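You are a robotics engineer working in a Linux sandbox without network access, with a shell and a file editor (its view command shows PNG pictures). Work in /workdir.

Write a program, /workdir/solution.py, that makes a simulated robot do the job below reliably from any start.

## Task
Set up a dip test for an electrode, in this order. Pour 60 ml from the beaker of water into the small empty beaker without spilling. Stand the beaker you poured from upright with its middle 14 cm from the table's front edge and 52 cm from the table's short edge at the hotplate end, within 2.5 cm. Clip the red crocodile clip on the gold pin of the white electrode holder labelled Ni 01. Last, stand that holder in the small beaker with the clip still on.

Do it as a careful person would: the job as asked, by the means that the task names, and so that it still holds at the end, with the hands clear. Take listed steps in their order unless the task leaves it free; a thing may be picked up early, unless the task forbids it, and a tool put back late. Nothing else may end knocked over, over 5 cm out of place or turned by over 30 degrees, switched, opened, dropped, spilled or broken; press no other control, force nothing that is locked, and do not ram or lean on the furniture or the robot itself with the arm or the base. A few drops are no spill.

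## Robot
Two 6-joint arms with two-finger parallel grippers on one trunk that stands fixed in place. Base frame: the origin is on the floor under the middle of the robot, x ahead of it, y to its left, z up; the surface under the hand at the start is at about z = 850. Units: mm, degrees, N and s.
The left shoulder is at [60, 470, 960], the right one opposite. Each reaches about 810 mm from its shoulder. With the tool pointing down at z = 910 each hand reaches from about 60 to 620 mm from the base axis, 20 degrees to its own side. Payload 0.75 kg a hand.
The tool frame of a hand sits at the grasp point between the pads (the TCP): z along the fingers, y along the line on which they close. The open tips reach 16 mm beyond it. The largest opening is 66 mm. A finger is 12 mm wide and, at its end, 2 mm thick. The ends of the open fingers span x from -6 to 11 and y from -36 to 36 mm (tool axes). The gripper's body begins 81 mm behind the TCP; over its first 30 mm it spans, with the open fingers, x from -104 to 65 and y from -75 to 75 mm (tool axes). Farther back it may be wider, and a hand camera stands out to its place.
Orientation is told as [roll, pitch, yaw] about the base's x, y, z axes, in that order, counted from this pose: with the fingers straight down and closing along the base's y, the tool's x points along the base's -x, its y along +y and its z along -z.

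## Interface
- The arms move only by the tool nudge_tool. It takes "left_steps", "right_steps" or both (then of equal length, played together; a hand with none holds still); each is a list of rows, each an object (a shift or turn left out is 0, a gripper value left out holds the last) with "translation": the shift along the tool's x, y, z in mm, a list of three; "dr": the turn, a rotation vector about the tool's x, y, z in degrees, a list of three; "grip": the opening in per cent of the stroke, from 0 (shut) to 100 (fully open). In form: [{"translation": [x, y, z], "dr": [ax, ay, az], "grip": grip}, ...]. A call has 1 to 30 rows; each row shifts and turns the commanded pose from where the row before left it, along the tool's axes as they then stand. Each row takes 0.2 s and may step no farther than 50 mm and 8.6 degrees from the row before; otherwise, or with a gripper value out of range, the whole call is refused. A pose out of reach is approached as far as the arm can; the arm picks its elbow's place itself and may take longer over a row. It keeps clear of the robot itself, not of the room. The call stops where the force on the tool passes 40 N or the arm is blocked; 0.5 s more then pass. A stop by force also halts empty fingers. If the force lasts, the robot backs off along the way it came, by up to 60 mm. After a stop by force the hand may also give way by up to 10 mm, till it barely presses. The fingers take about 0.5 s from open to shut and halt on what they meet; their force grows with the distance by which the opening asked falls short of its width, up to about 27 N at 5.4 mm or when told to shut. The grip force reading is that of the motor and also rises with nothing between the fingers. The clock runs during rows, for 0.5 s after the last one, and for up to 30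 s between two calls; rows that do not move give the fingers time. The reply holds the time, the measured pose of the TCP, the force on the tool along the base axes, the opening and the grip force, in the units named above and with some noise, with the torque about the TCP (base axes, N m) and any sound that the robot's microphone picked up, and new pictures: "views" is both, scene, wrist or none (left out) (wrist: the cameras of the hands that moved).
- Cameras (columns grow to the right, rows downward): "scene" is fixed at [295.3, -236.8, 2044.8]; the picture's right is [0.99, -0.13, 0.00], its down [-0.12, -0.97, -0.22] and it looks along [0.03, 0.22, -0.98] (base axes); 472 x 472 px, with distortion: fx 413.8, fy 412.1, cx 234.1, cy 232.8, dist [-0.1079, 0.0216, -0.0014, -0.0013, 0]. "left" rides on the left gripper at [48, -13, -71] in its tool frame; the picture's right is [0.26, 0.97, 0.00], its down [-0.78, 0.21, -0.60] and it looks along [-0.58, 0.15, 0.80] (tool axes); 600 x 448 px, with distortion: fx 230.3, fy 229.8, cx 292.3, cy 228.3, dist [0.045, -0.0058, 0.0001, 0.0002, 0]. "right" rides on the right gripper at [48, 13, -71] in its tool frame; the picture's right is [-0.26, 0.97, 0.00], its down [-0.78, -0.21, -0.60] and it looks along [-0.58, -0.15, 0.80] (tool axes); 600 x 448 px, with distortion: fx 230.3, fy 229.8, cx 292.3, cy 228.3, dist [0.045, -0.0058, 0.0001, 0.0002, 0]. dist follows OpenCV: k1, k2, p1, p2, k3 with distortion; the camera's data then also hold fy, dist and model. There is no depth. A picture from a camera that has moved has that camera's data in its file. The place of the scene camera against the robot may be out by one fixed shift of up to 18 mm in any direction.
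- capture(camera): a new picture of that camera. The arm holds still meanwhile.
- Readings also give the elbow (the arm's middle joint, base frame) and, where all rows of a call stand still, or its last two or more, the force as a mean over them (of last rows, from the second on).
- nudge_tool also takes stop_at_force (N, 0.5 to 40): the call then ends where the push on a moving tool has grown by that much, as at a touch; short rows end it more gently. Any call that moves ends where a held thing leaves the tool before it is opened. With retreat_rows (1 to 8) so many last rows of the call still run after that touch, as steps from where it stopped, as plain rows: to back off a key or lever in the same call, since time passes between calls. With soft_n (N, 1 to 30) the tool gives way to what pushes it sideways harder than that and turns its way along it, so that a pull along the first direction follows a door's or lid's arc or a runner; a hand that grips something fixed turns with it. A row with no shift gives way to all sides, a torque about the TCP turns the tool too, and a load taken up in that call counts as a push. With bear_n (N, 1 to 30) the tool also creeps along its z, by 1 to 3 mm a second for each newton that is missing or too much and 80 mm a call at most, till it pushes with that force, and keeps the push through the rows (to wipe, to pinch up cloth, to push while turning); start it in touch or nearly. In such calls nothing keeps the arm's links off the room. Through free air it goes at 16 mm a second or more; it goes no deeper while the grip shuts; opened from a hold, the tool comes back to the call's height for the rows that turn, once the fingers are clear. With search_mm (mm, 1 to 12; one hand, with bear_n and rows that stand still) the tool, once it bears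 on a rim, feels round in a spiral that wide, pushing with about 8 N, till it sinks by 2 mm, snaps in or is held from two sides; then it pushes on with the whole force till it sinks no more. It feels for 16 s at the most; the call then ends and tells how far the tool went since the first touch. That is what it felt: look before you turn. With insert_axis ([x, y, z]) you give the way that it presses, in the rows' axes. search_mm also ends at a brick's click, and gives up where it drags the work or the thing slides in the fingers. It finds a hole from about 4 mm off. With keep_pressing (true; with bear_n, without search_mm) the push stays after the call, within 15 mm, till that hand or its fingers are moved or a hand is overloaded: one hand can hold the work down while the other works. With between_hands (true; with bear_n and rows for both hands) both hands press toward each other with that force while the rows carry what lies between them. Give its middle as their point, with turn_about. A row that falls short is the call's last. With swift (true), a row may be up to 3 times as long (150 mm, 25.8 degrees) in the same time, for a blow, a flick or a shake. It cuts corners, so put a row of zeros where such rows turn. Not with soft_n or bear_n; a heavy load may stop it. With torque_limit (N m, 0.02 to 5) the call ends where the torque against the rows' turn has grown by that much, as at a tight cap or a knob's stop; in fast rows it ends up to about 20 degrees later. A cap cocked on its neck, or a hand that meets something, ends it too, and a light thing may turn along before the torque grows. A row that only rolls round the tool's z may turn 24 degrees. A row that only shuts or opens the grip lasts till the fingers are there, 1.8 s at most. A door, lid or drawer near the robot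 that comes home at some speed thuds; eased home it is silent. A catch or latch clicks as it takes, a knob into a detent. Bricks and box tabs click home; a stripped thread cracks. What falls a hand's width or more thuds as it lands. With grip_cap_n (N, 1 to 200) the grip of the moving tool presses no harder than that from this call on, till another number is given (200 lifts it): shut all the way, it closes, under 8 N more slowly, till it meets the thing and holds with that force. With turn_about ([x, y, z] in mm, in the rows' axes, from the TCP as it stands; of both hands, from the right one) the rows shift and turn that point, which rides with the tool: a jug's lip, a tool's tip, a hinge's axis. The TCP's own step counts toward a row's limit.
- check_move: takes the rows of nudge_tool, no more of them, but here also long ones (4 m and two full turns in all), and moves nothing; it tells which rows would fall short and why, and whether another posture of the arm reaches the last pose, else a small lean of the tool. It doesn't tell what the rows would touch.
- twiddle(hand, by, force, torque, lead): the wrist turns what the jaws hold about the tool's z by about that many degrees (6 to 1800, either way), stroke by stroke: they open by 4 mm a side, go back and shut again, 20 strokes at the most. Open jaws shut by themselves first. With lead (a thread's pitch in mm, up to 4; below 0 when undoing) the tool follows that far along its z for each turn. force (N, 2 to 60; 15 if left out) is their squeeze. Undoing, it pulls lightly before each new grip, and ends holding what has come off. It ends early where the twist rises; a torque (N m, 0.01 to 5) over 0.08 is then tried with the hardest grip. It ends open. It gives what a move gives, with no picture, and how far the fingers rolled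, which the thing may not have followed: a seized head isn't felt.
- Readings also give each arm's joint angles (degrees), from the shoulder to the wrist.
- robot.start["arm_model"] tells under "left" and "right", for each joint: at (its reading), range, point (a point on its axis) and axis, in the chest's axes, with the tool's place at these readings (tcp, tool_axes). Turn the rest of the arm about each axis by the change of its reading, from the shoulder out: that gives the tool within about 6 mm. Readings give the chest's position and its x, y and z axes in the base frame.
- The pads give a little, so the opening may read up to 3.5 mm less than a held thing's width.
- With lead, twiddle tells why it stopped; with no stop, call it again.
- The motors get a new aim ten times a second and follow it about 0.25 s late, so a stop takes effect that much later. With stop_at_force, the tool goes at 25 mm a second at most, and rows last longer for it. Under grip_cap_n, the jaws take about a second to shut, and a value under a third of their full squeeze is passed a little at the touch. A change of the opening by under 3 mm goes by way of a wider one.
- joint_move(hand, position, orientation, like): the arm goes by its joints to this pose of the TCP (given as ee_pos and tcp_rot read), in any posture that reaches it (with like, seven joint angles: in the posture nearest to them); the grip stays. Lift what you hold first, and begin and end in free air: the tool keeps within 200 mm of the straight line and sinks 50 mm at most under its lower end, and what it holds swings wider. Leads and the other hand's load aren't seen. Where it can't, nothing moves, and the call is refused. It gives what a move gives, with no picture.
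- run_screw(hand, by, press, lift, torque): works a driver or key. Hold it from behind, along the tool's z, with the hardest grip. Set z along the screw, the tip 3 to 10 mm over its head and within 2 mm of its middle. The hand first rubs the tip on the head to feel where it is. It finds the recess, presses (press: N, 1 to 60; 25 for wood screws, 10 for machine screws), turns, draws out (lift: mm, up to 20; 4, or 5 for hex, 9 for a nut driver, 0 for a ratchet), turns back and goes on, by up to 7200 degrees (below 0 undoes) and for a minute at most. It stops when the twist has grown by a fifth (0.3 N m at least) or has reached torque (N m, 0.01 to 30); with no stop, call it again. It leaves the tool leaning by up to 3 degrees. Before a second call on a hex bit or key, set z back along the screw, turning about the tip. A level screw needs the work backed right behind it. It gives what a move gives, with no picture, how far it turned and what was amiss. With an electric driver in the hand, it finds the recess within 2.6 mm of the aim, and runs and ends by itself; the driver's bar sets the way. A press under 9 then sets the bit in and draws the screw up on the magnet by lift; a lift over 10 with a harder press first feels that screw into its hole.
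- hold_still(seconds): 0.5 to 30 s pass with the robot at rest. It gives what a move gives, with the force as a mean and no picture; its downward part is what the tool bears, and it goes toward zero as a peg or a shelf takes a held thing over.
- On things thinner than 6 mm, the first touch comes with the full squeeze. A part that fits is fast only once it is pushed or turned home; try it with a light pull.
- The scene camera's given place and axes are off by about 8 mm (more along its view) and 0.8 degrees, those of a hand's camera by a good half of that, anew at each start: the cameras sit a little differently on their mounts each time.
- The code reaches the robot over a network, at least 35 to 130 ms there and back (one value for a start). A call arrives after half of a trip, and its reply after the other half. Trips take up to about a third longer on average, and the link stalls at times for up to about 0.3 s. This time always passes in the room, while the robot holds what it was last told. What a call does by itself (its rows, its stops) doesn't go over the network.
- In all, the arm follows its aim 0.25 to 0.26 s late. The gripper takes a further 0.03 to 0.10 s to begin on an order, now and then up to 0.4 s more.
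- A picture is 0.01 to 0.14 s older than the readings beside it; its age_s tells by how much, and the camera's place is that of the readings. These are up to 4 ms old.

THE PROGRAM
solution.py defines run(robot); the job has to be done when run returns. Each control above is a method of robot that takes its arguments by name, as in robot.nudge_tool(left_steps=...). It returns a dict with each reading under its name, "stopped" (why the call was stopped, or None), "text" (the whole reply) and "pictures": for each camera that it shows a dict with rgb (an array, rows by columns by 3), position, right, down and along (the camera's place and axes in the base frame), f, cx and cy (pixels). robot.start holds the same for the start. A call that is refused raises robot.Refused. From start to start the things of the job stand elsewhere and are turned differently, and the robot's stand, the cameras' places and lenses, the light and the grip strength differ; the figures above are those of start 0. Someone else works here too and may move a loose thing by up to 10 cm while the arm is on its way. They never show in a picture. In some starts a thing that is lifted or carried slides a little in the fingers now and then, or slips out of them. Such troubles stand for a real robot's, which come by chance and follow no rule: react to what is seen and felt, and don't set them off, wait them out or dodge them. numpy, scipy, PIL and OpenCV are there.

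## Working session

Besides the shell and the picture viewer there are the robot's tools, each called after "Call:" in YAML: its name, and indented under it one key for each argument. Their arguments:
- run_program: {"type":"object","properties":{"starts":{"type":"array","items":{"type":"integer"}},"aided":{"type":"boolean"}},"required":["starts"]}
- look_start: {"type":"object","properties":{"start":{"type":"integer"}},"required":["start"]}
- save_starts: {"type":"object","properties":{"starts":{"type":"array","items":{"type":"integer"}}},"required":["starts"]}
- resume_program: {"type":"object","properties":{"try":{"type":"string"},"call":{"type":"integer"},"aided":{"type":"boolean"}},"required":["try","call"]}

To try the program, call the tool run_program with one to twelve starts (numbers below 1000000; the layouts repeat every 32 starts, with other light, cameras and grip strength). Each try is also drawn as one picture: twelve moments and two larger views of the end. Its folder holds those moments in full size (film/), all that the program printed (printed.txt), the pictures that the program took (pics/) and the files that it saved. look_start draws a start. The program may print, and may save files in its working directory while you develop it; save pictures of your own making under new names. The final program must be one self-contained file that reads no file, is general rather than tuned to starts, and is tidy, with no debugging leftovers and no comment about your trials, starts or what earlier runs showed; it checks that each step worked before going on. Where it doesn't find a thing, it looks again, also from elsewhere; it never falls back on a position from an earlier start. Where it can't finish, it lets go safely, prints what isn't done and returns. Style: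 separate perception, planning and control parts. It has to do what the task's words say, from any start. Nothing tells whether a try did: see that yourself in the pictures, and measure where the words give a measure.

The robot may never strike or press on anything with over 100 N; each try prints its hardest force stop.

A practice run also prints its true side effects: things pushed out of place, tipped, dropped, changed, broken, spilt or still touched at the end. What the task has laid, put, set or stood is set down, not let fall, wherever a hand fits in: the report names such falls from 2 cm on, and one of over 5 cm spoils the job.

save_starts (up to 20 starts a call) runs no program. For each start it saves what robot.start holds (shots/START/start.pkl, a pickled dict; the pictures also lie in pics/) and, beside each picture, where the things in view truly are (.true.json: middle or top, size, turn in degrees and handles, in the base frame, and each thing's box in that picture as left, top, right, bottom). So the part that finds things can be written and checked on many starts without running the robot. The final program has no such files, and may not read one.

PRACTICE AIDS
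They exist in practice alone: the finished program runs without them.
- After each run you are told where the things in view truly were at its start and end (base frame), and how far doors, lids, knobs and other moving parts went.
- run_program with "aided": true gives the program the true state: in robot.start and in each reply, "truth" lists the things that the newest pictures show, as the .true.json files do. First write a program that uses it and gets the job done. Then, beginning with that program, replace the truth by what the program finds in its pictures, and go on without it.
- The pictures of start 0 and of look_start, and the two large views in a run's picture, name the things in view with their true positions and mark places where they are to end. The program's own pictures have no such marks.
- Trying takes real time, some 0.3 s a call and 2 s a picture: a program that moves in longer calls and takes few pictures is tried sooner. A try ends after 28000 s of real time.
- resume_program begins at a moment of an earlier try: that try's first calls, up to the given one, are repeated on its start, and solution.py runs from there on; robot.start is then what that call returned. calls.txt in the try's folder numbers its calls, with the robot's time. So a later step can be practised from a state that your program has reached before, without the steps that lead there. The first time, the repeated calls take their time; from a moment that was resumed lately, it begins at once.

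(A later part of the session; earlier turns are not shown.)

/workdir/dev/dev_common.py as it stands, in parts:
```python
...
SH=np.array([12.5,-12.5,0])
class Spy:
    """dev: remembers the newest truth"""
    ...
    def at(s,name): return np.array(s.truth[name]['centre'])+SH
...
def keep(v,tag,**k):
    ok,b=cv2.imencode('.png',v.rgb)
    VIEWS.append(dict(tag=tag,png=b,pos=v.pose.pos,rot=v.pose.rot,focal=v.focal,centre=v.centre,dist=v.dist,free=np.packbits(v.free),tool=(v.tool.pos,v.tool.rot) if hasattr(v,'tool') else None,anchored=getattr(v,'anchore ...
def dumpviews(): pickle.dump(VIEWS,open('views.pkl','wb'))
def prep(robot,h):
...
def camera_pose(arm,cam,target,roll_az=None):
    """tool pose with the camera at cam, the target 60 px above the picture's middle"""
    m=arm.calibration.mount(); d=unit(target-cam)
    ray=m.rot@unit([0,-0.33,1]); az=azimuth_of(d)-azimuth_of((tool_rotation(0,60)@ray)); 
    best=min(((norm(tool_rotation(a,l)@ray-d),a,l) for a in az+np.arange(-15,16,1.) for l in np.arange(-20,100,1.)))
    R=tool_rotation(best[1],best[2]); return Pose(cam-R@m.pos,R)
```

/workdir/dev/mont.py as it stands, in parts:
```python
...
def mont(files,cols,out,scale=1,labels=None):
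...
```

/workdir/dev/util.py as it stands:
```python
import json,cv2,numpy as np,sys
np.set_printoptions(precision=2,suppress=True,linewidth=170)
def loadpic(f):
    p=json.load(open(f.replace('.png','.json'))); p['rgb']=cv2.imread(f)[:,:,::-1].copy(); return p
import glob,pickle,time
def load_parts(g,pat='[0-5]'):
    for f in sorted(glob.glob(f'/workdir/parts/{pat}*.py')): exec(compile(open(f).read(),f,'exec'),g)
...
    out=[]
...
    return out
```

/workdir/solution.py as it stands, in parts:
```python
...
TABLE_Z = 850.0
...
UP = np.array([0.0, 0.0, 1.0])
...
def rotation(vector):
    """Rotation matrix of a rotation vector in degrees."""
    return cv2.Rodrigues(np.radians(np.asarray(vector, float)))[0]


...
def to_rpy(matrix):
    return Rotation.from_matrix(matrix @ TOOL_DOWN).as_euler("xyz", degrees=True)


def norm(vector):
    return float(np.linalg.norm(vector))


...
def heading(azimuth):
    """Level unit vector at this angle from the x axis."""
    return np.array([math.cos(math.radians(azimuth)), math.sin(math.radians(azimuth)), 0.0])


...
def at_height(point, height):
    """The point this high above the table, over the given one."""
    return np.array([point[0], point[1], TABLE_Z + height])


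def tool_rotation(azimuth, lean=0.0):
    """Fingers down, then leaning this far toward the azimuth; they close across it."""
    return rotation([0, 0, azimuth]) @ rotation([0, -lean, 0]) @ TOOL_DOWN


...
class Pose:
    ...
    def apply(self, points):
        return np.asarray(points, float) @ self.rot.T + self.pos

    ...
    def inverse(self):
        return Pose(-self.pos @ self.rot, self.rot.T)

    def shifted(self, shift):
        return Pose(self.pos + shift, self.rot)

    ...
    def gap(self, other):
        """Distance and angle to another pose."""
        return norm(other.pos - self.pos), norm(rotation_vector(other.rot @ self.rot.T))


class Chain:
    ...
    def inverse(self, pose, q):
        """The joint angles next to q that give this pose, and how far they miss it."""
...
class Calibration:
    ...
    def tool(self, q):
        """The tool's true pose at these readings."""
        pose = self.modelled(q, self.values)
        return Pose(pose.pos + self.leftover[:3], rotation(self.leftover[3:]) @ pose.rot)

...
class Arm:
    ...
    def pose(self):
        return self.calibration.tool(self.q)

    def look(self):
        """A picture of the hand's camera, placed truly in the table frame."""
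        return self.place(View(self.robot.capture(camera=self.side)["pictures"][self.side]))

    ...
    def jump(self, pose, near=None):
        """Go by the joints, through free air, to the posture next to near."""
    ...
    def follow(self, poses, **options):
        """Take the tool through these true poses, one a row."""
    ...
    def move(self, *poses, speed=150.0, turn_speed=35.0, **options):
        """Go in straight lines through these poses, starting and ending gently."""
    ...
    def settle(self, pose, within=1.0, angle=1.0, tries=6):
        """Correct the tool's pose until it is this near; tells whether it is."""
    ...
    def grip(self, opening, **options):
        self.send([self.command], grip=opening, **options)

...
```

Call:
run_program:
  starts: [0]
  aided: true

```text
start 0: the program ran to its end; ended at 108 s after 87 calls; force stops 0; side effects: spilled 13 ml or g; something was spilt; picture: runs/009_start0/film.png
truly, at the start (base frame, mm): rinse beaker middle [454.0, 157.0, 892.0], turned -161.0 degrees; small beaker middle [422.0, 42.0, 886.0], turned 31.0 degrees; optical table front edge top [325.0, 80.0, 850.0], turned -90.0 degrees; red crocodile clip middle [471.0, -171.0, 855.0], turned 0.0 degrees; electrode holder middle [391.0, -90.0, 856.0], turned -90.0 degrees
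truly, at the end (base frame, mm): rinse beaker middle [323.0, 177.0, 892.0], turned -169.0 degrees; small beaker middle [431.0, 50.0, 886.0], turned 52.0 degrees; optical table front edge top [325.0, 80.0, 850.0], turned -90.0 degrees; red crocodile clip middle [471.0, -171.0, 855.0], turned 0.0 degrees; electrode holder middle [391.0, -90.0, 856.0], turned -90.0 degrees; paper strip middle [648.0, -18.0, 850.0], its own corners [[619.0, 254.0, 850.0], [618.0, -291.0, 850.0], [676.0, -291.0, 850.0], [677.0, 254.0, 850.0]], 100% lying open; paper strip middle [771.0, -30.0, 850.0], its own corners [[745.0, 242.0, 850.0], [744.0, -303.0, 850.0], [798.0, -303.0, 850.0], [799.0, 242.0, 850.0]], 100% lying open; red lead middle [545.0, -362.0, 852.0]; electrode holder middle [839.0, 34.0, 870.0], turned -90.0 degrees; electrode holder middle [839.0, 16.0, 870.0], turned -90.0 degrees; electrode holder middle [839.0, 53.0, 870.0], turned 90.0 degrees; electrode holder middle [839.0, 0.0, 870.0], turned 90.0 degrees; electrode holder middle [839.0, 70.0, 870.0], turned -90.0 degrees; electrode holder middle [838.0, -18.0, 870.0], turned 90.0 degrees; electrode holder middle [839.0, 89.0, 870.0], turned 90.0 degrees; electrode holder middle [838.0, -36.0, 870.0], turned 90.0 degrees
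truly, parts that move: stirring speed knob turns from 0 (shut) to 280 (open) degrees: 0 at the start, 0 to 0 on the way, 0 at the end; heat knob turns from 0 (shut) to 280 (open) degrees: 0 at the start, 0 to 0 on the way, 0 at the end; potentiostat power button slides from 0 (shut) to 2 (open) mm: -0 at the start, -0 to -0 on the way, -0 at the end; potentiostat run button slides from 0 (shut) to 2 (open) mm: -0 at the start, -0 to -0 on the way, -0 at the end
, 'foot_top_z': [850.0, 934.0]}
grip 60.2 27.4
{'name': 'rinse beaker', 'centre': [455.0, 158.0, 892.0], 'size': [67.0, 65.0, 84.0], 'yaw': -161.0, 'tilt': 0, 'foot_top_z': [850.0, 934.0]}
{'name': 'rinse beaker', 'centre': [456.0, 159.0, 960.0], 'size': [67.0, 65.0, 84.0], 'yaw': -161.0, 'tilt': 0, 'foot_top_z': [917.0, 1002.0]} flex [0.5 1.2 0. ] [-0.   0.1  0.2] [[-0.   0.2 -0.1 -0.5 -0.3  0.2]
 [ 0.2  2.3  1.  -0.   0.2  0.7]]
small [434.5  29.5 886. ]
watch [418.   -7.6 931.9] [  0.  -47.   59.6]
small [434.5  29.5 886. ]
20 est tilt 19.5 [452.2  92.7 936.1] True 57 q [ 59.6  22.4 101.8 -74.   47.6  80.4] {'centre': [440.0, 105.0, 936.0], 'yaw': -163.0, 'tilt': 20, 'foot_top_z': [881.0, 991.0]} [452.5  92.5 936. ]
30 est tilt 30.9 [450.8  90.5 939.1] True 49 q [ 61.9  25.3  98.4 -74.9  55.5  72.6] {'centre': [439.0, 103.0, 939.0], 'yaw': -166.0, 'tilt': 31, 'foot_top_z': [879.0, 998.0]} [451.5  90.5 939. ]
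35 est tilt 34.3 [452.   91.9 941.6] True 50 q [ 62.5  26.7  96.5 -74.8  59.3  70.2] {'centre': [440.0, 104.0, 941.0], 'yaw': -165.0, 'tilt': 34, 'foot_top_z': [881.0, 1002.0]} [452.5  91.5 941. ]
39 est tilt 39.1 [451.   89.3 941.7] True 40 q [ 63.2  28.1  95.2 -75.4  61.9  66.6] {'centre': [439.0, 101.0, 941.0], 'yaw': -168.0, 'tilt': 39, 'foot_top_z': [880.0, 1003.0]} [451.5  88.5 941. ]
43 est tilt 42.5 [451.   89.8 943.4] True 35 q [ 63.7  29.3  94.  -76.1  64.5  64.4] {'centre': [439.0, 102.0, 943.0], 'yaw': -168.0, 'tilt': 43, 'foot_top_z': [881.0, 1005.0]} [451.5  89.5 943. ]
47 est tilt 46.8 [450.4  89.6 946. ] True 31 q [ 64.3  30.1  93.3 -77.3  66.7  61.7] {'centre': [438.0, 102.0, 945.0], 'yaw': -171.0, 'tilt': 47, 'foot_top_z': [883.0, 1007.0]} [450.5  89.5 945. ]
51 est tilt 50.3 [451.   90.6 947.8] True 28 q [ 64.6  31.1  92.6 -78.5  68.9  59.7] {'centre': [439.0, 103.0, 947.0], 'yaw': -172.0, 'tilt': 50, 'foot_top_z': [885.0, 1009.0]} [451.5  90.5 947. ]
55 est tilt 55.5 [453.1  90.4 949.8] True 23 q [ 64.9  32.6  91.1 -80.   71.8  56.2] {'centre': [441.0, 103.0, 950.0], 'yaw': -174.0, 'tilt': 56, 'foot_top_z': [888.0, 1011.0]} [453.5  90.5 950. ]
58 est tilt 56.4 [451.1  89.7 949.7] True 22 q [ 65.3  33.3  90.3 -79.6  73.2  55.7] {'centre': [439.0, 102.0, 949.0], 'yaw': -174.0, 'tilt': 56, 'foot_top_z': [888.0, 1011.0]} [451.5  89.5 949. ]
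{'name': 'small beaker', 'centre': [433.0, 25.0, 886.0], 'size': [56.0, 54.0, 71.0], 'yaw': 33.0, 'tilt': 0, 'foot_top_z': [850.0, 921.0]}
[-1.  -3.  10.6] (4.015059125781968, 0.6956662505696373)
```

```bash
cd /workdir; head -12 runs/009_start0/printed.txt | cut -c1-220; cat >> dev/util.py <<'E'
def load_views(run,g):
    out=[]
    for d in pickle.load(open(f'/workdir/runs/{run}/views.pkl','rb')):
        rgb=cv2.imdecode(d['png'],1)
        v=g['View'](dict(rgb=rgb,position=d['pos'],right=d['rot'][:,0],down=d['rot'][:,1],along=d['rot'][:,2],f=d['focal'][0],fy=d['focal'][1],cx=d['centre'][0],cy=d['centre'][1],dist=d['dist']))
        v.free=np.unpackbits(d['free'])[:v.grey.size].reshape(v.grey.shape).copy(); v.tag=d['tag']; v.d=d; v.anchored=d['anchored']
        v.tool=g['Pose'](*d['tool']) if d['tool'] else None
        out.append(v)
    return out
E
cat > dev/sv.py <<'E'
# sv.py run cols scale [x0 y0 x1 y1] -- patterns
import sys,re; sys.path.insert(0,'/workdir/dev')
from util import *; from mont import mont
load_parts(globals())
a=sys.argv[1:]; k=a.index('--'); V=load_views(a[0],globals())
if len(a)==k+1: print([(i,v.tag) for i,v in enumerate(V)]); sys.exit()
sel=[(i,v) for i,v in enumerate(V) if any(re.fullmatch(p,v.tag) or p==str(i) for p in a[k+1:])]
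b=list(map(int,a[3:k])) or [0,0,999,999]
mont([v.rgb[b[1]:b[3],b[0]:b[2],::-1].copy() for i,v in sel],int(a[1]),'/workdir/view/a.png',float(a[2]),[f'{i} {v.tag}' for i,v in sel])
E
python3 dev/sv.py 009_start0 4 0.8 -- gripped watch 'pour(30|39|43|47|51|58)' 'Lpour(39|58)' after 'after -125 110 70'
```

```text
left [ -0.2  -0.3  -0.1   1.   -0.1   3.1   7.    0.7  -6.9  -0.    0.   -0.   13.7 -11.3  -2.1]
right [  0.6   0.2  -0.   -1.8   0.8   0.1   3.6   2.7  -3.4  -0.   -0.   -0.   15.6 -10.8   0.4]
rinse [466.5 144.5 892. ] small [434.5  29.5 886. ]
True
(1.654670095757768, 0.43220579665158354) [-10.2   8.7   2.6]
{'name': 'rinse beaker', 'centre': [454.0, 157.0, 892.0], 'size': [67.0, 65.0, 84.0], 'yaw': -161.0, 'tilt': 0, 'foot_top_z': [850.0, 934.0]}
grip 60.2 27.4
{'name': 'rinse beaker', 'centre': [455.0, 158.0, 892.0], 'size': [67.0, 65.0, 84.0], 'yaw': -161.0, 'tilt': 0, 'foot_top_z': [850.0, 934.0]}
{'name': 'rinse beaker', 'centre': [456.0, 159.0, 960.0], 'size': [67.0, 65.0, 84.0], 'yaw': -161.0, 'tilt': 0, 'foot_top_z': [917.0, 1002.0]} flex [0.5 1.2 0. ] [-0.   0.1  0.2] [[-0.   0.2 -0.1 -0.5 -0.3  0.2]
 [ 0.2  2.3  1.  -0.   0.2  0.7]]
small [434.5  29.5 886. ]
watch [418.   -7.6 931.9] [  0.  -47.   59.6]
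```

View /workdir/view/a.png

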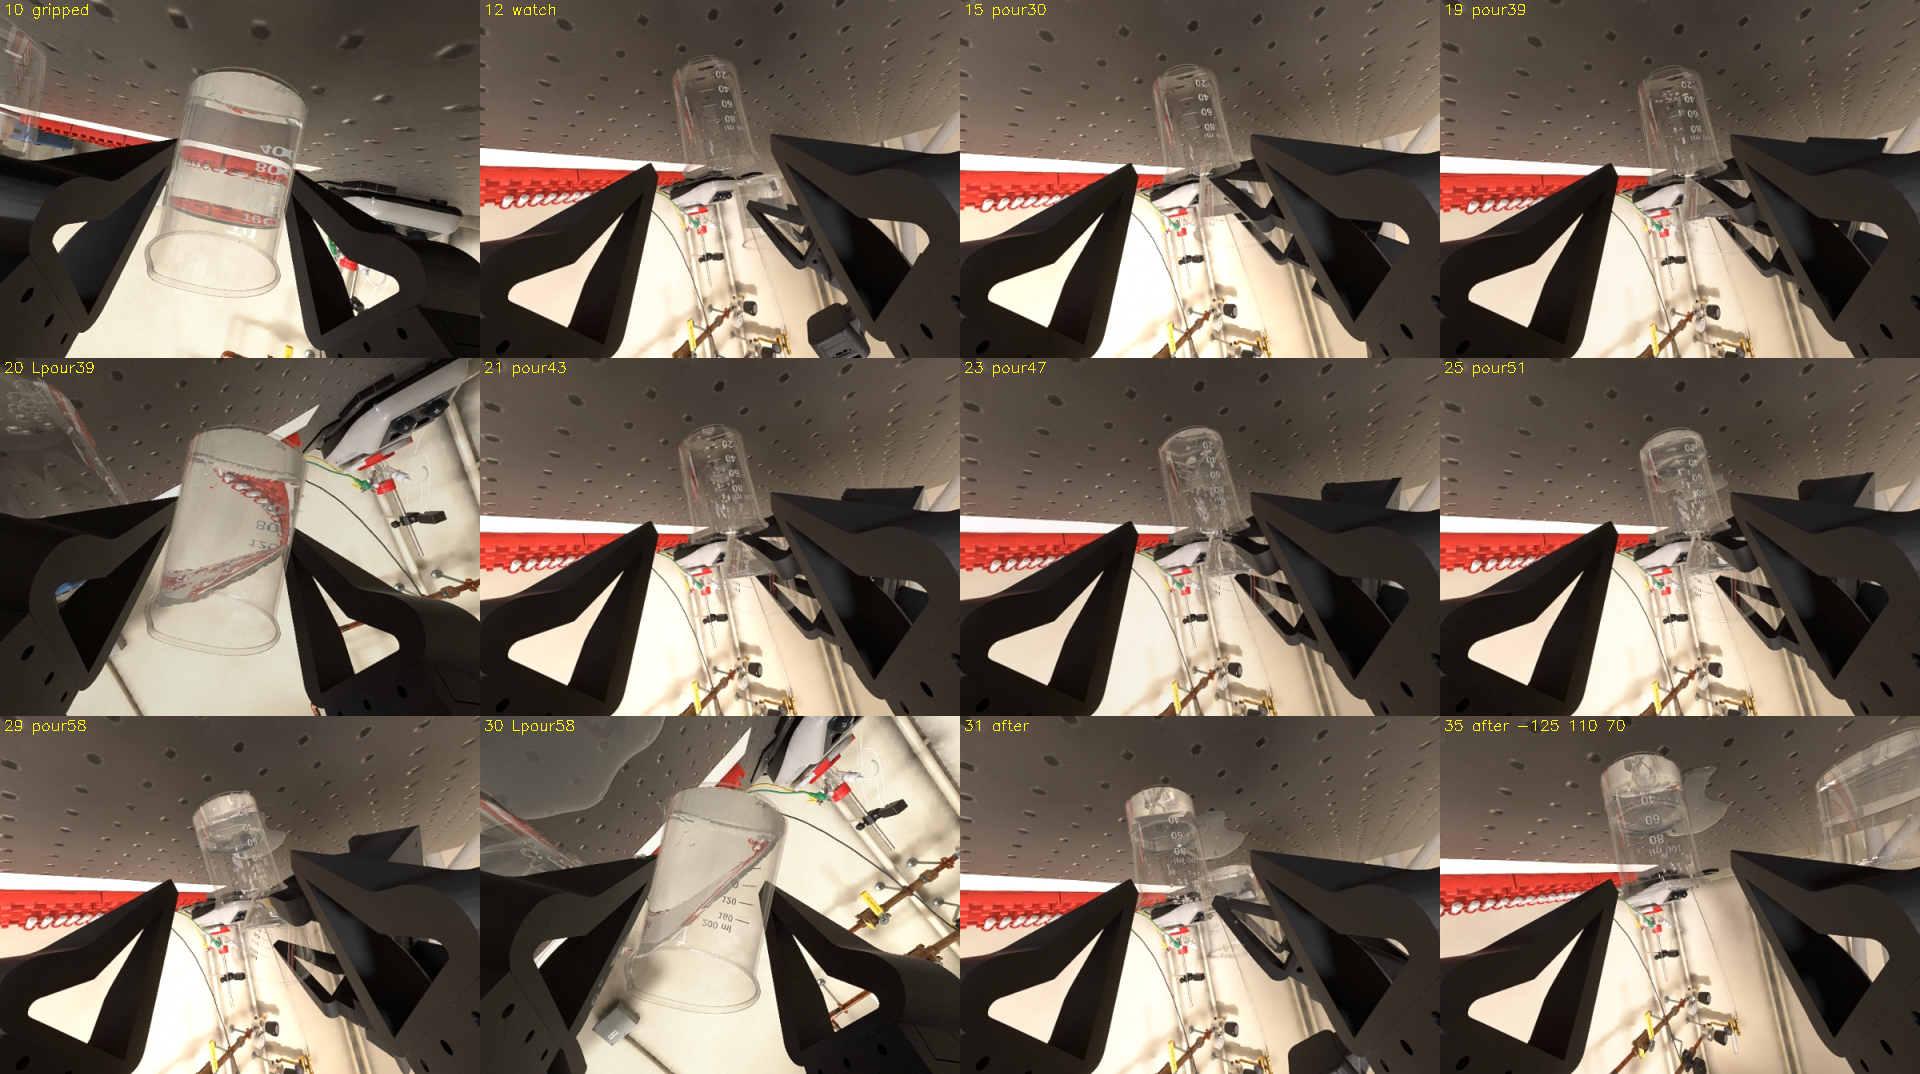

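```bash
cd /workdir; python3 dev/sv.py 009_start0 4 2.5 200 30 390 240 -- watch pour20 pour43 pour51 'after.*' | cat; 
```

```text
(no output)
```

View /workdir/view/a.png

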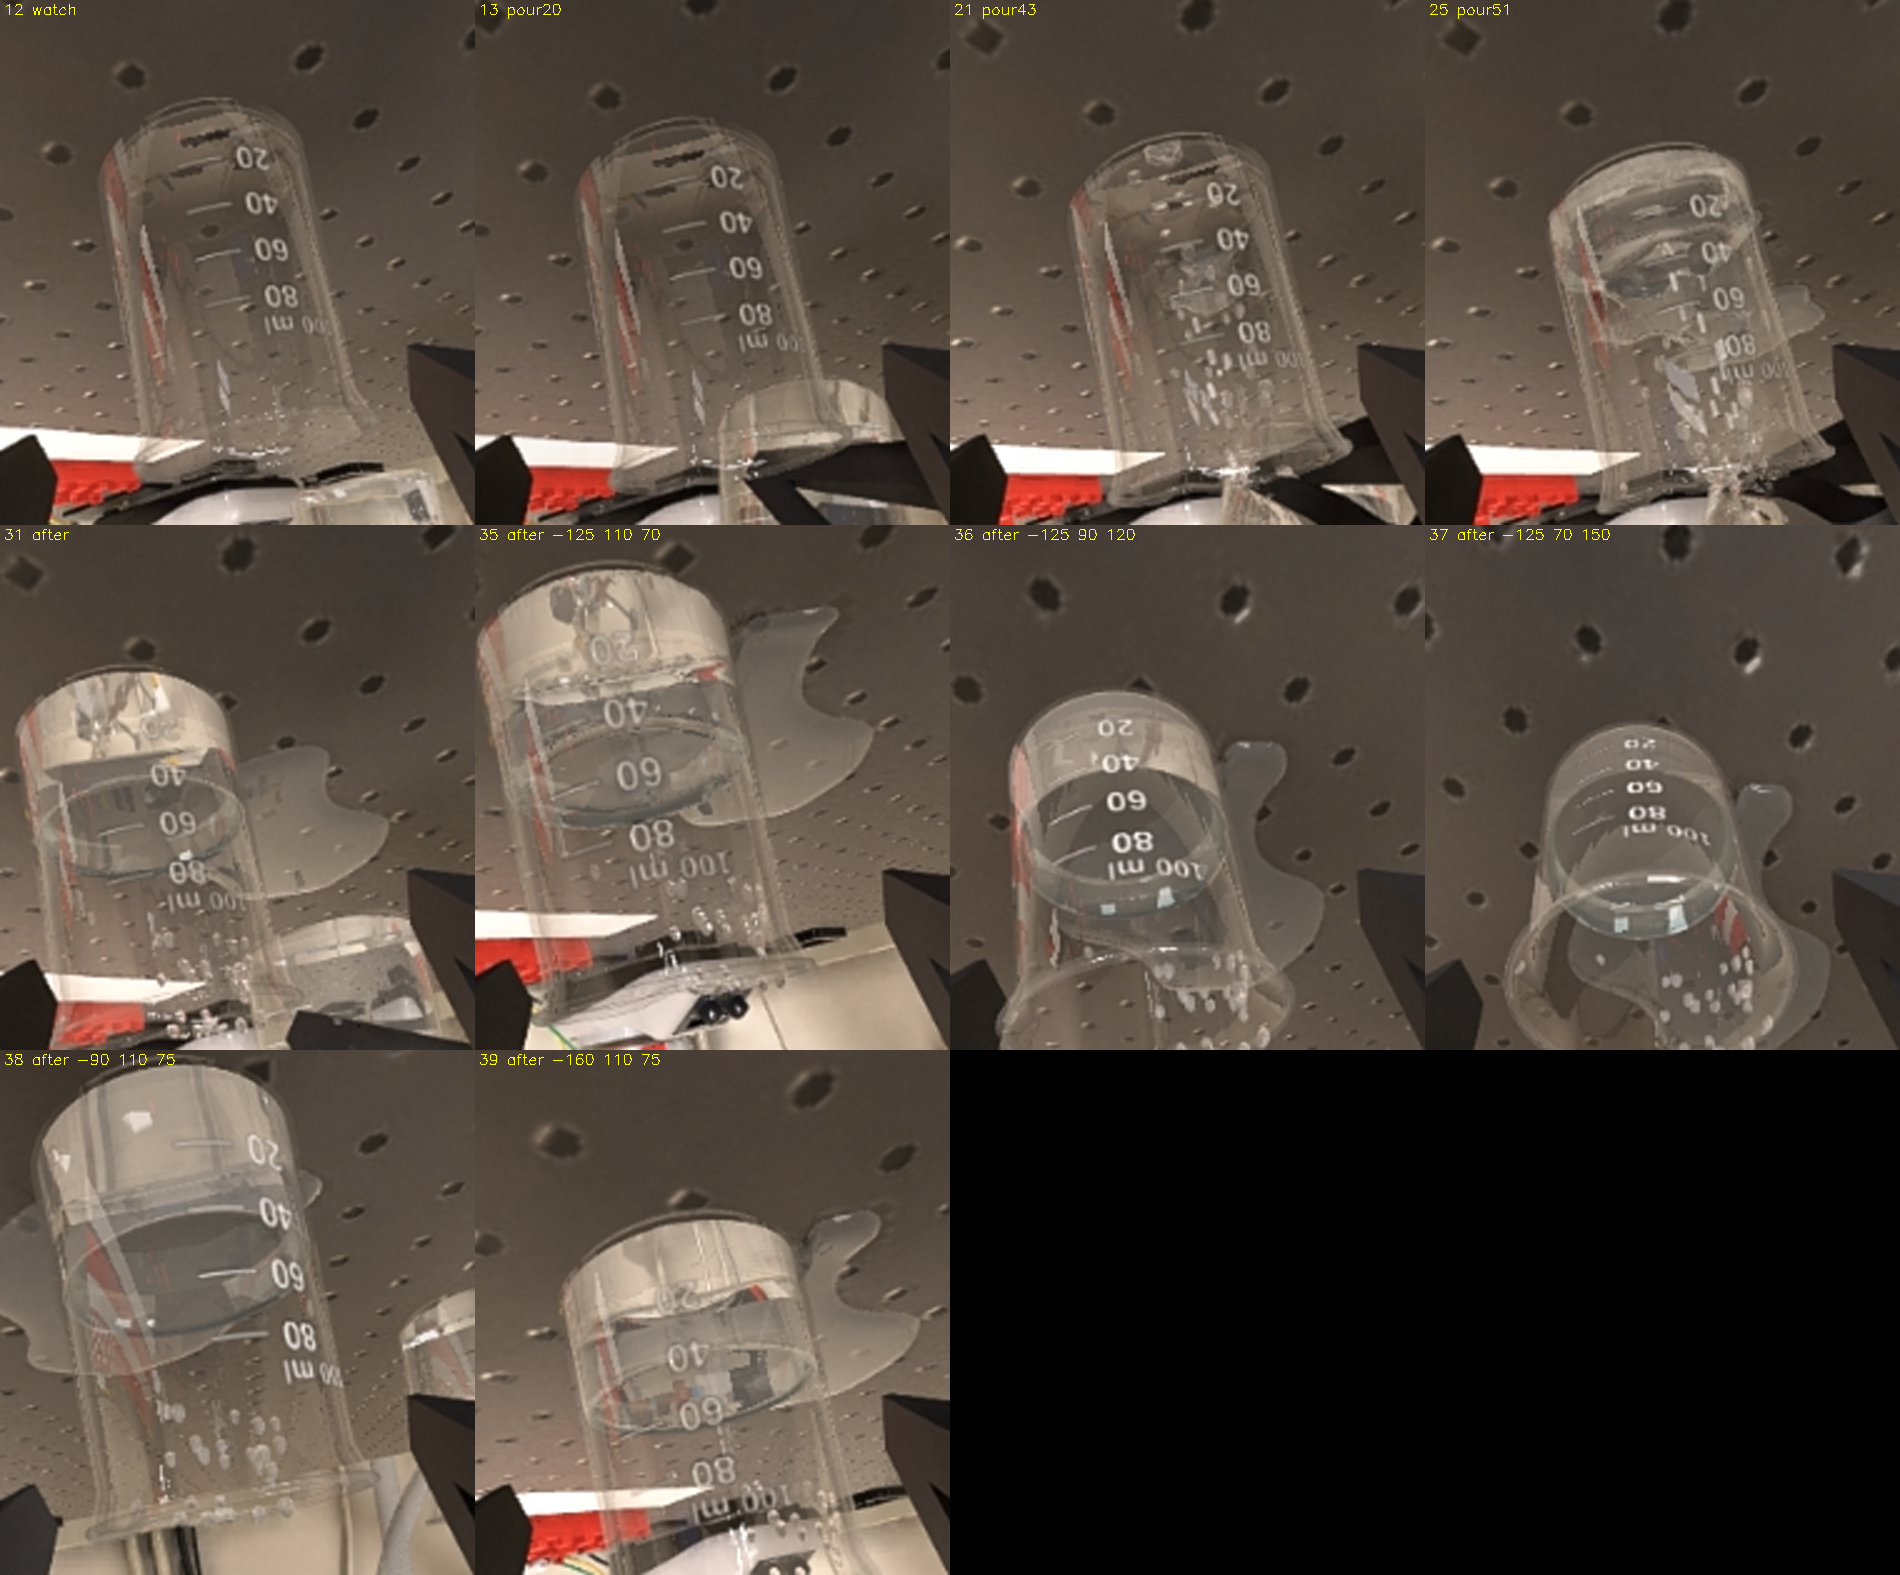

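```bash
cd /workdir; cat > parts/50_plan.py <<'E'

# ================================================================= planning

def hand_points(opening):
    """Points on the outside of the gripper, in the tool frame."""
    points = []
    for back in np.linspace(0, 97, 17):
        xs = np.linspace(-1.5 - 0.36 * back, 9.5 + 0.22 * back + 0.15 * max(back - 35, 0), 6)
        for y in (opening / 2 + 0.09 * back, opening / 2 + 2 + 0.46 * back):
            points += [[x, side * y, 16 - back] for x in xs for side in (1, -1)]
    for z in (-81, -111):
        points += [[x, y, z] for x in np.linspace(-104, 65, 9) for y in np.linspace(-75, 75, 9)]
    points += [[x, y, -66] for x in (38, 60) for y in (-25, 0, 25)]
    points += [[*(50 * heading(angle))[:2], z] for angle in range(0, 360, 45) for z in (-140, -175, -210)]
    return np.array(points, float)


def beaker_points(kind):
    """Points on a beaker's outside, in its own frame."""
    rings = [(kind.radius + 1, z) for z in np.linspace(0, kind.height - 8, 12)] + [(kind.rim + 2, kind.height)]
    return np.array([radius * heading(angle) + z * UP for radius, z in rings for angle in range(0, 360, 10)])


def gap_to_beaker(points, beaker):
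    """Least distance from the points to a standing beaker, spout included."""
    out = np.linalg.norm(points[..., :2] - beaker.foot[:2], axis=-1) - (beaker.kind.rim + 2)
    over = points[..., 2] - TABLE_Z - beaker.kind.height
    return float(np.where((out > 0) & (over > 0), np.hypot(out, over), np.maximum(out, over)).min())

E
cat > parts/30_things.py <<'E'

# ---- the beakers

@dataclass(frozen=True)
class BeakerKind:
    name: str
    radius: float
    rim: float
    height: float


WATER_BEAKER = BeakerKind("beaker of water", 30.0, 32.7, 84.0)
SMALL_BEAKER = BeakerKind("small beaker", 25.0, 27.3, 71.0)


@dataclass
class Beaker:
    kind: BeakerKind
    foot: np.ndarray

E
cat > dev/e6.py <<'E'
REL=-50
def run(robot):
    try: go(Spy(robot))
    finally: dumpviews()
def go(rb):
    L=prep(rb,'left'); R=prep(rb,'right')
    R.move(Pose(np.array([330,-250,1050.]),tool_rotation(60,30)))
    az=-30; lean=60; H=36
    Rg=tool_rotation(az,lean)
    c=rb.at('rinse beaker'); G=Pose(at_height(c,H),Rg)
    L.move(G.shifted(-heading(az)*70+UP*90)); keep(L.look(),'pre')
    L.move(G.shifted(-heading(az)*70)); keep(L.look(),'pre')
    c=rb.at('rinse beaker'); G=Pose(at_height(c,H),Rg); print('rinse',c,'small',rb.at('small beaker'))
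    L.move(G.shifted(-heading(az)*45)); print(L.settle(G.shifted(-heading(az)*45))); keep(L.look(),'pre')
    L.move(G,speed=25); print(L.pose.gap(G),L.force); keep(L.look(),'at')
    L.grip(0); L.grip(0); print('grip',L.opening,L.reply['left_grasp_force']); v=keep(L.look(),'gripped'); print(rb.at('rinse beaker'))
    L.loaded=True
    B=L.pose.inverse()@Pose(at_height(rb.at('rinse beaker'),0),np.eye(3))
    L.move(L.pose.shifted(UP*70),speed=40); pred=L.pose; v=keep(L.look(),'lifted')
    s=rb.at('small beaker'); print('small',s)
    W=camera_pose(R,at_height(s+heading(-125)*130,160),at_height(s,35)); print('watch',W.pos,to_rpy(W.rot))
    R.move(W.shifted(UP*40),W); keep(R.look(),'watch',small=s)
    s=rb.at('small beaker'); print('small',s); sb=Beaker(SMALL_BEAKER,at_height(s,0))
    d=heading(az+REL); axis=np.cross(UP,d); pts=np.vstack([hand_points(60),B.apply(beaker_points(WATER_BEAKER))])
    def pour(t):
        rot=rotation(axis*t); back=np.interp(t,[0,30,60],[45,6,6])
        for h in range(12,100):
            lip=at_height(s-d*back,71+h); T=Pose(lip-rot@(d*33+UP*84),rot)@B.inverse(); w=T.apply(pts)
            if gap_to_beaker(w,sb)>5 and w[:,2].min()>865: break
        return T
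    print([(t,round((pour(t)@B).apply(d*33+UP*84)[2]-921)) for t in range(0,61,10)])
    L.move(pour(0),speed=50); L.settle(pour(0),2)
    prev=0
    for t in [30,36,40,44,48,52,55,57]:
        L.move(*[pour(x) for x in np.linspace(prev,t,4)[1:]],speed=30,turn_speed=6); prev=t
        v=keep(R.look(),f'pour{t}',small=s); rb.hold_still(seconds=2);  v=keep(R.look(),f'held{t}',small=s)
        v=keep(L.look(),f'Lpour{t}',small=s); est=v.tool@B
        print(t,'est tilt %.1f'%math.degrees(math.acos(est.rot[2,2])),est.apply([0,0,42]),v.anchored,len(v.holes),'q',L.q,rb.truth['rinse beaker']['tilt'],rb.at('rinse beaker'),rb.at('small beaker'))
    L.move(*[pour(x) for x in np.linspace(prev,0,7)[1:]],speed=50,turn_speed=20)
    keep(R.look(),'after',small=s)
    goal=np.array(rb.truth['optical table front edge']['top'])+[0,100,0]+SH
    P=Pose(goal,np.eye(3))@B.inverse()
    L.move(P.shifted(UP*80),P.shifted(UP*10),speed=50); keep(L.look(),'above goal'); L.move(P.shifted(-UP*1),speed=10); print(L.force,L.pose.gap(P))
    L.grip(66); L.loaded=False; keep(L.look(),'released'); L.move(P.shifted(-heading(az)*60),speed=30); keep(L.look(),'back'); L.move(L.pose.shifted(UP*130+[0,100,0]))
    for azv,dist,h in ((-125,100,130),(-125,150,60),(-90,130,160),(-160,130,160)):
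        W=camera_pose(R,at_height(s+heading(azv)*dist,h),at_height(s,35))
        try: R.move(W); keep(R.look(),f'after {azv} {dist} {h}',small=s)
        except Failure as e: print(e)
E
cat parts/[0-6]*.py dev/dev_common.py dev/e6.py > solution.py
```

```text
(no output)
```

Call:
run_program:
  starts: [0]
  aided: true

```text
start 0: the program ran to its end; ended at 117 s after 90 calls; force stops 0; side effects: spilled 12 ml or g; something was spilt; picture: runs/010_start0/film.png
truly, at the start (base frame, mm): rinse beaker middle [454.0, 157.0, 892.0], turned -161.0 degrees; small beaker middle [422.0, 42.0, 886.0], turned 31.0 degrees; optical table front edge top [325.0, 80.0, 850.0], turned -90.0 degrees; red crocodile clip middle [471.0, -171.0, 855.0], turned 0.0 degrees; electrode holder middle [391.0, -90.0, 856.0], turned -90.0 degrees
truly, at the end (base frame, mm): rinse beaker middle [325.0, 179.0, 892.0], turned -159.0 degrees; small beaker middle [422.0, 42.0, 886.0], turned 31.0 degrees; optical table front edge top [325.0, 80.0, 850.0], turned -90.0 degrees; red crocodile clip middle [471.0, -171.0, 855.0], turned 0.0 degrees; electrode holder middle [391.0, -90.0, 856.0], turned -90.0 degrees; paper strip middle [648.0, -18.0, 850.0], its own corners [[619.0, 254.0, 850.0], [618.0, -291.0, 850.0], [676.0, -291.0, 850.0], [677.0, 254.0, 850.0]], 100% lying open; red lead middle [545.0, -362.0, 852.0]
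truly, parts that move: stirring speed knob turns from 0 (shut) to 280 (open) degrees: 0 at the start, 0 to 0 on the way, 0 at the end; heat knob turns from 0 (shut) to 280 (open) degrees: 0 at the start, 0 to 0 on the way, 0 at the end; potentiostat power button slides from 0 (shut) to 2 (open) mm: -0 at the start, -0 to -0 on the way, -0 at the end; potentiostat run button slides from 0 (shut) to 2 (open) mm: -0 at the start, -0 to -0 on the way, -0 at the end
left [ -0.2  -0.3  -0.2   1.   -0.1   3.1   7.1   0.7  -7.2  -0.    0.   -0.   13.9 -11.1  -2.3]
right [  0.6   0.2  -0.1  -1.9   0.8   0.1   3.6   2.7  -3.5  -0.   -0.   -0.   15.5 -10.7   0.2]
rinse [466.5 144.5 892. ] small [434.5  29.5 886. ]
True
(2.243000102849087, 0.30119377267446945) [-9.1  8.8  2.1]
grip 59.3 26.9
[468.5 147.5 892. ]
small [434.5  29.5 886. ]
watch [411.2 -13.6 968.5] [  0.  -28.   61.6]
small [434.5  29.5 886. ]
[(0, 29), (10, 27), (20, 37), (30, 52), (40, 31), (50, 22), (60, 17)]
30 est tilt 30.6 [424.8  84.9 951.7] True 64 q [ 58.8  17.1 101.5 -52.8  43.3  46.7] 31 [424.5  83.5 951. ] [434.5  29.5 886. ]
36 est tilt 36.3 [424.5  87.1 942. ] True 52 q [ 59.4  19.4  98.9 -51.1  48.3  42. ] 36 [424.5  86.5 941. ] [434.5  29.5 886. ]
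40 est tilt 40.2 [424.1  86.6 940.3] True 46 q [ 59.9  20.8  96.8 -49.8  51.7  38.4] 40 [423.5  85.5 940. ] [434.5  29.5 886. ]
44 est tilt 43.8 [424.2  87.  942.4] True 54 q [ 60.4  22.   94.2 -48.8  55.8  35.3] 44 [423.5  86.5 942. ] [434.5  29.5 886. ]
48 est tilt 47.9 [424.8  89.  943.8] True 51 q [ 60.7  23.2  91.6 -47.9  60.   31.6] 48 [424.5  88.5 943. ] [434.5  29.5 886. ]
52 est tilt 51.1 [425.3  90.  945.3] True 61 q [ 61.1  24.6  89.1 -47.5  63.8  29.3] 51 [424.5  89.5 944. ] [434.5  29.5 886. ]
55 est tilt 54.3 [424.7  89.2 945.7] True 61 q [ 61.4  26.1  86.5 -47.   67.2  26.6] 54 [424.5  88.5 945. ] [434.5  29.5 886. ]
57 est tilt 56.4 [426.1  89.3 947.3] True 61 q [ 61.5  27.1  84.6 -46.8  69.7  24.5] 56 [425.5  88.5 946. ] [434.5  29.5 886. ]
[-1.5 -2.9  5.6] (0.4822147111744562, 0.536611959085366)
```

```bash
cd /workdir; python3 dev/sv.py 010_start0 5 2 200 100 390 330 -- 'pour(36|40|44|48|52|57)' 'held(40|44|57)' 'after'; cp view/a.png view/b.png;  python3 dev/sv.py 010_start0 3 1 -- 'Lpour(40|48|57)'
```

```text
(no output)
```

View /workdir/view/b.png

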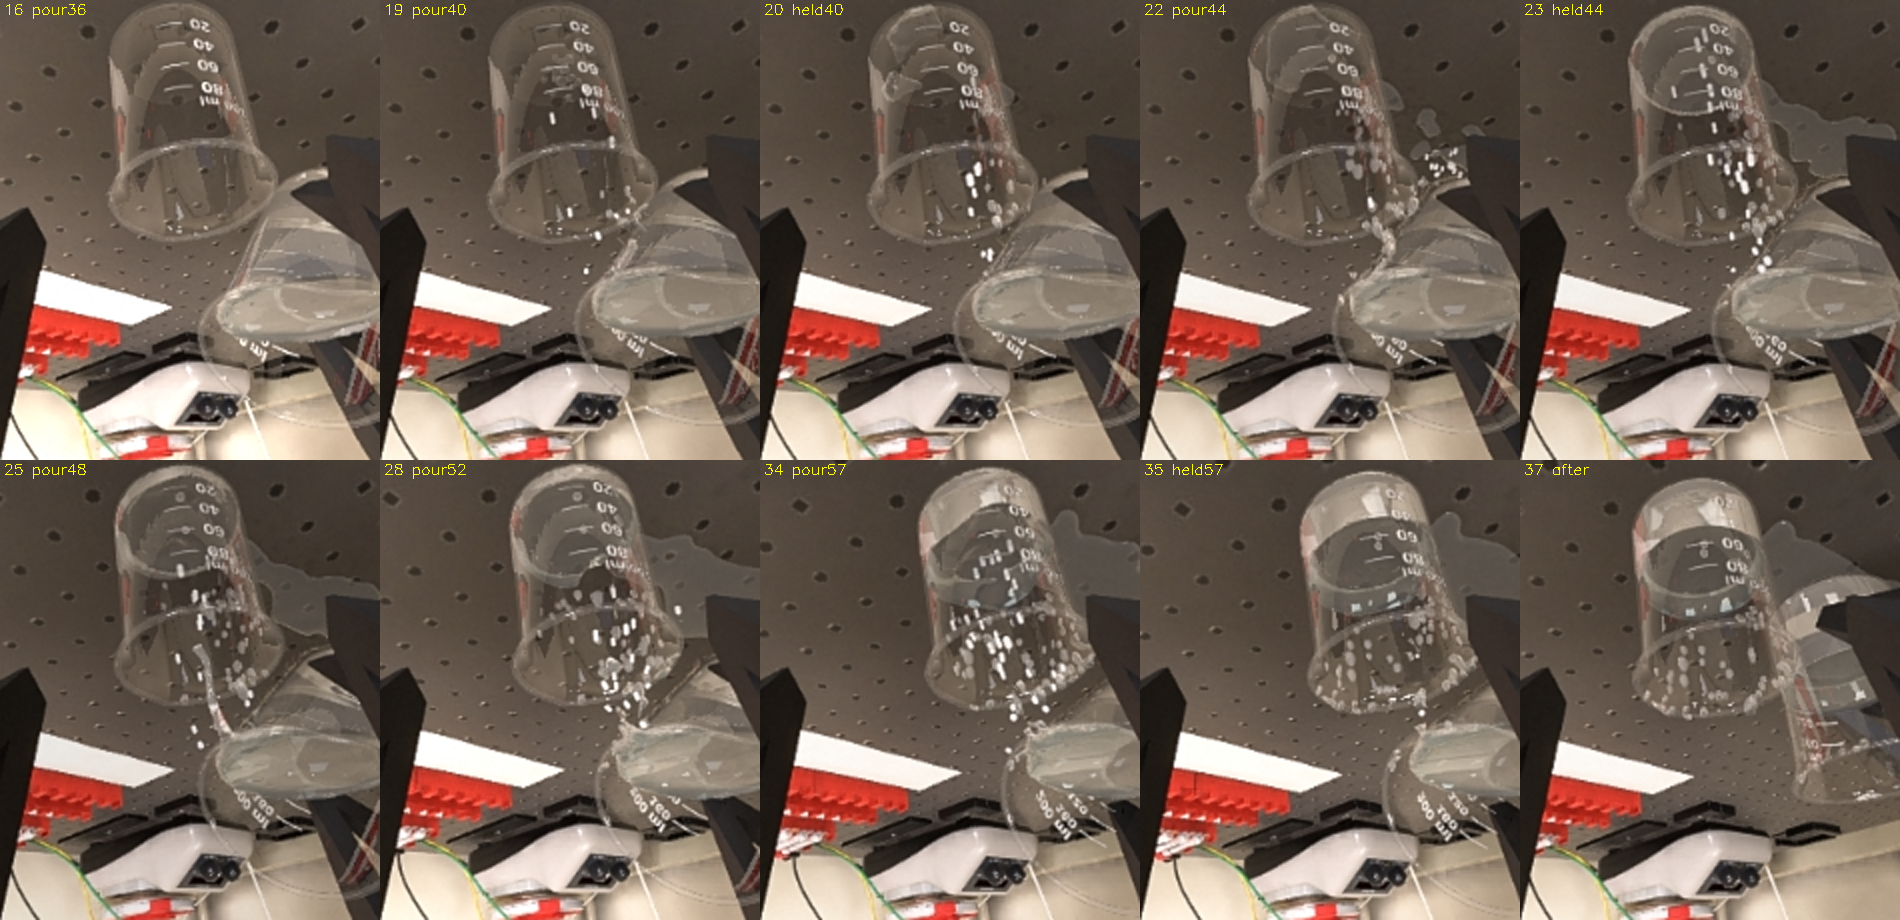

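View /workdir/view/a.png

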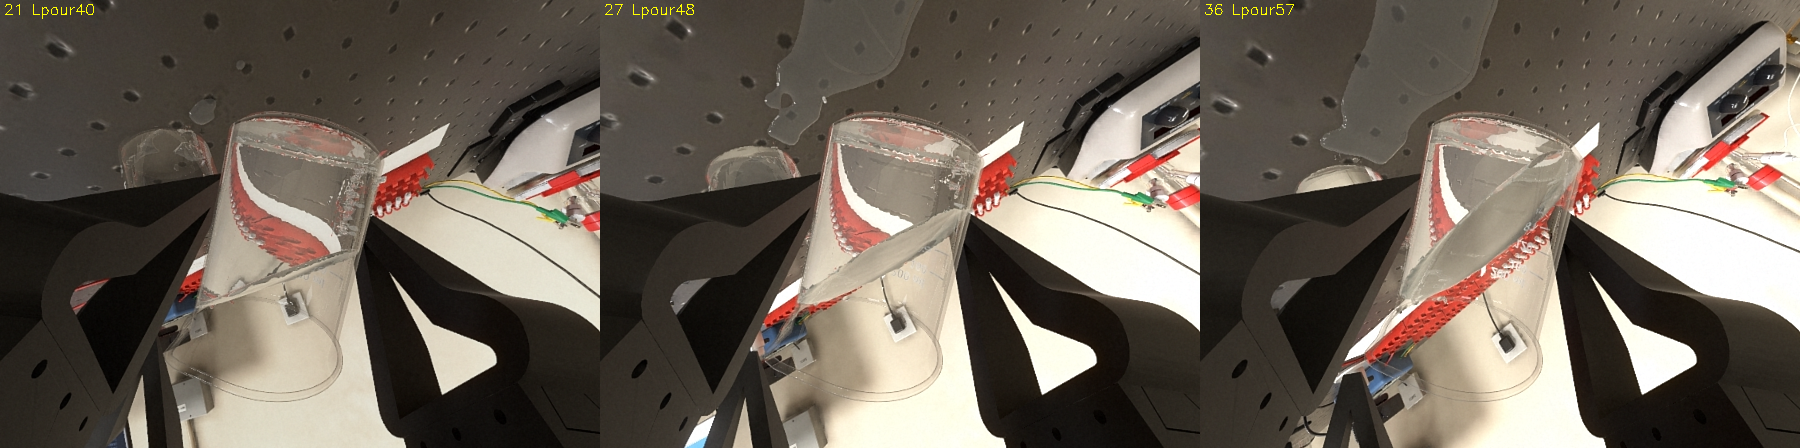

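```bash
cd /workdir; cat > dev/e7.py <<'E'
VAR={(550,130):(1,2),(499,94):(1,8),(478,225):(1,25),(454,157):(0,25),(420,230):(0,8)}
def run(robot):
    try: go(Spy(robot))
    finally: dumpviews()
def go(rb):
    spout,rate=VAR[tuple(int(x) for x in rb.truth['rinse beaker']['centre'][:2])]
    L=prep(rb,'left'); R=prep(rb,'right')
    R.move(Pose(np.array([330,-250,1050.]),tool_rotation(60,30)))
    yaw=rb.truth['rinse beaker']['yaw']
    az=yaw+50 if spout else -30; lean=60; H=36; REL=-50 if spout or yaw<-150 else 10
    Rg=tool_rotation(az,lean)
    c=rb.at('rinse beaker'); G=Pose(at_height(c,H),Rg)
    L.jump(G.shifted(-heading(az)*70+UP*90)); keep(L.look(),'pre')
    c=rb.at('rinse beaker'); G=Pose(at_height(c,H),Rg)
    L.move(G.shifted(-heading(az)*70+UP*90),G.shifted(-heading(az)*70)); keep(L.look(),'pre')
    c=rb.at('rinse beaker'); G=Pose(at_height(c,H),Rg)
    L.move(G.shifted(-heading(az)*45)); L.settle(G.shifted(-heading(az)*45))
    L.move(G,speed=25)
    L.grip(0); L.grip(0); v=keep(L.look(),'gripped'); print('variant',spout,rate,'grip',L.opening,'moved',rb.at('rinse beaker')-c)
    L.loaded=True
    B=L.pose.inverse()@Pose(at_height(rb.at('rinse beaker'),0),np.eye(3))
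    L.move(L.pose.shifted(UP*70),speed=40); v=keep(L.look(),'lifted')
    s=rb.at('small beaker')
    W=camera_pose(R,at_height(s+heading(-135)*130,160),at_height(s,35))
    R.move(W.shifted(UP*40),W); keep(R.look(),'watch',small=s)
    s=rb.at('small beaker'); sb=Beaker(SMALL_BEAKER,at_height(s,0))
    d=heading(az+REL); axis=np.cross(UP,d); pts=np.vstack([hand_points(60),B.apply(beaker_points(WATER_BEAKER))]); r=38 if spout else 33
    def pour(t):
        rot=rotation(axis*t); back=np.interp(t,[0,36,60],[45,6,6])
        for h in range(12,100):
            lip=at_height(s-d*back,71+h); T=Pose(lip-rot@(d*r+UP*84),rot)@B.inverse(); w=T.apply(pts)
            if gap_to_beaker(w,sb)>3 and w[:,2].min()>865: break
        return T
    L.move(pour(0),speed=50); L.move(*[pour(x) for x in (10,20,30)],speed=30,turn_speed=8); keep(L.look(),'L30'); L.settle(pour(30),2)
    rb.hold_still(seconds=1.5); keep(R.look(),'pour30',small=rb.at('small beaker'))
    ts=np.linspace(30,56,int(26/rate/0.2)+1)[1:]
    L.follow([pour(t) for t in ts]); keep(R.look(),'pour56',small=s)
    for k in range(2): rb.hold_still(seconds=1.0); keep(R.look(),f'held{k}',small=s)
    keep(L.look(),'L56'); print('tilt',rb.truth['rinse beaker']['tilt'],rb.at('small beaker')-s)
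    L.move(*[pour(x) for x in np.linspace(56,0,7)[1:]],speed=100,turn_speed=30)
    rb.hold_still(seconds=2.0); keep(R.look(),'after',small=s)
E
cat parts/[0-6]*.py dev/dev_common.py dev/e7.py > solution.py
```

```text
(no output)
```

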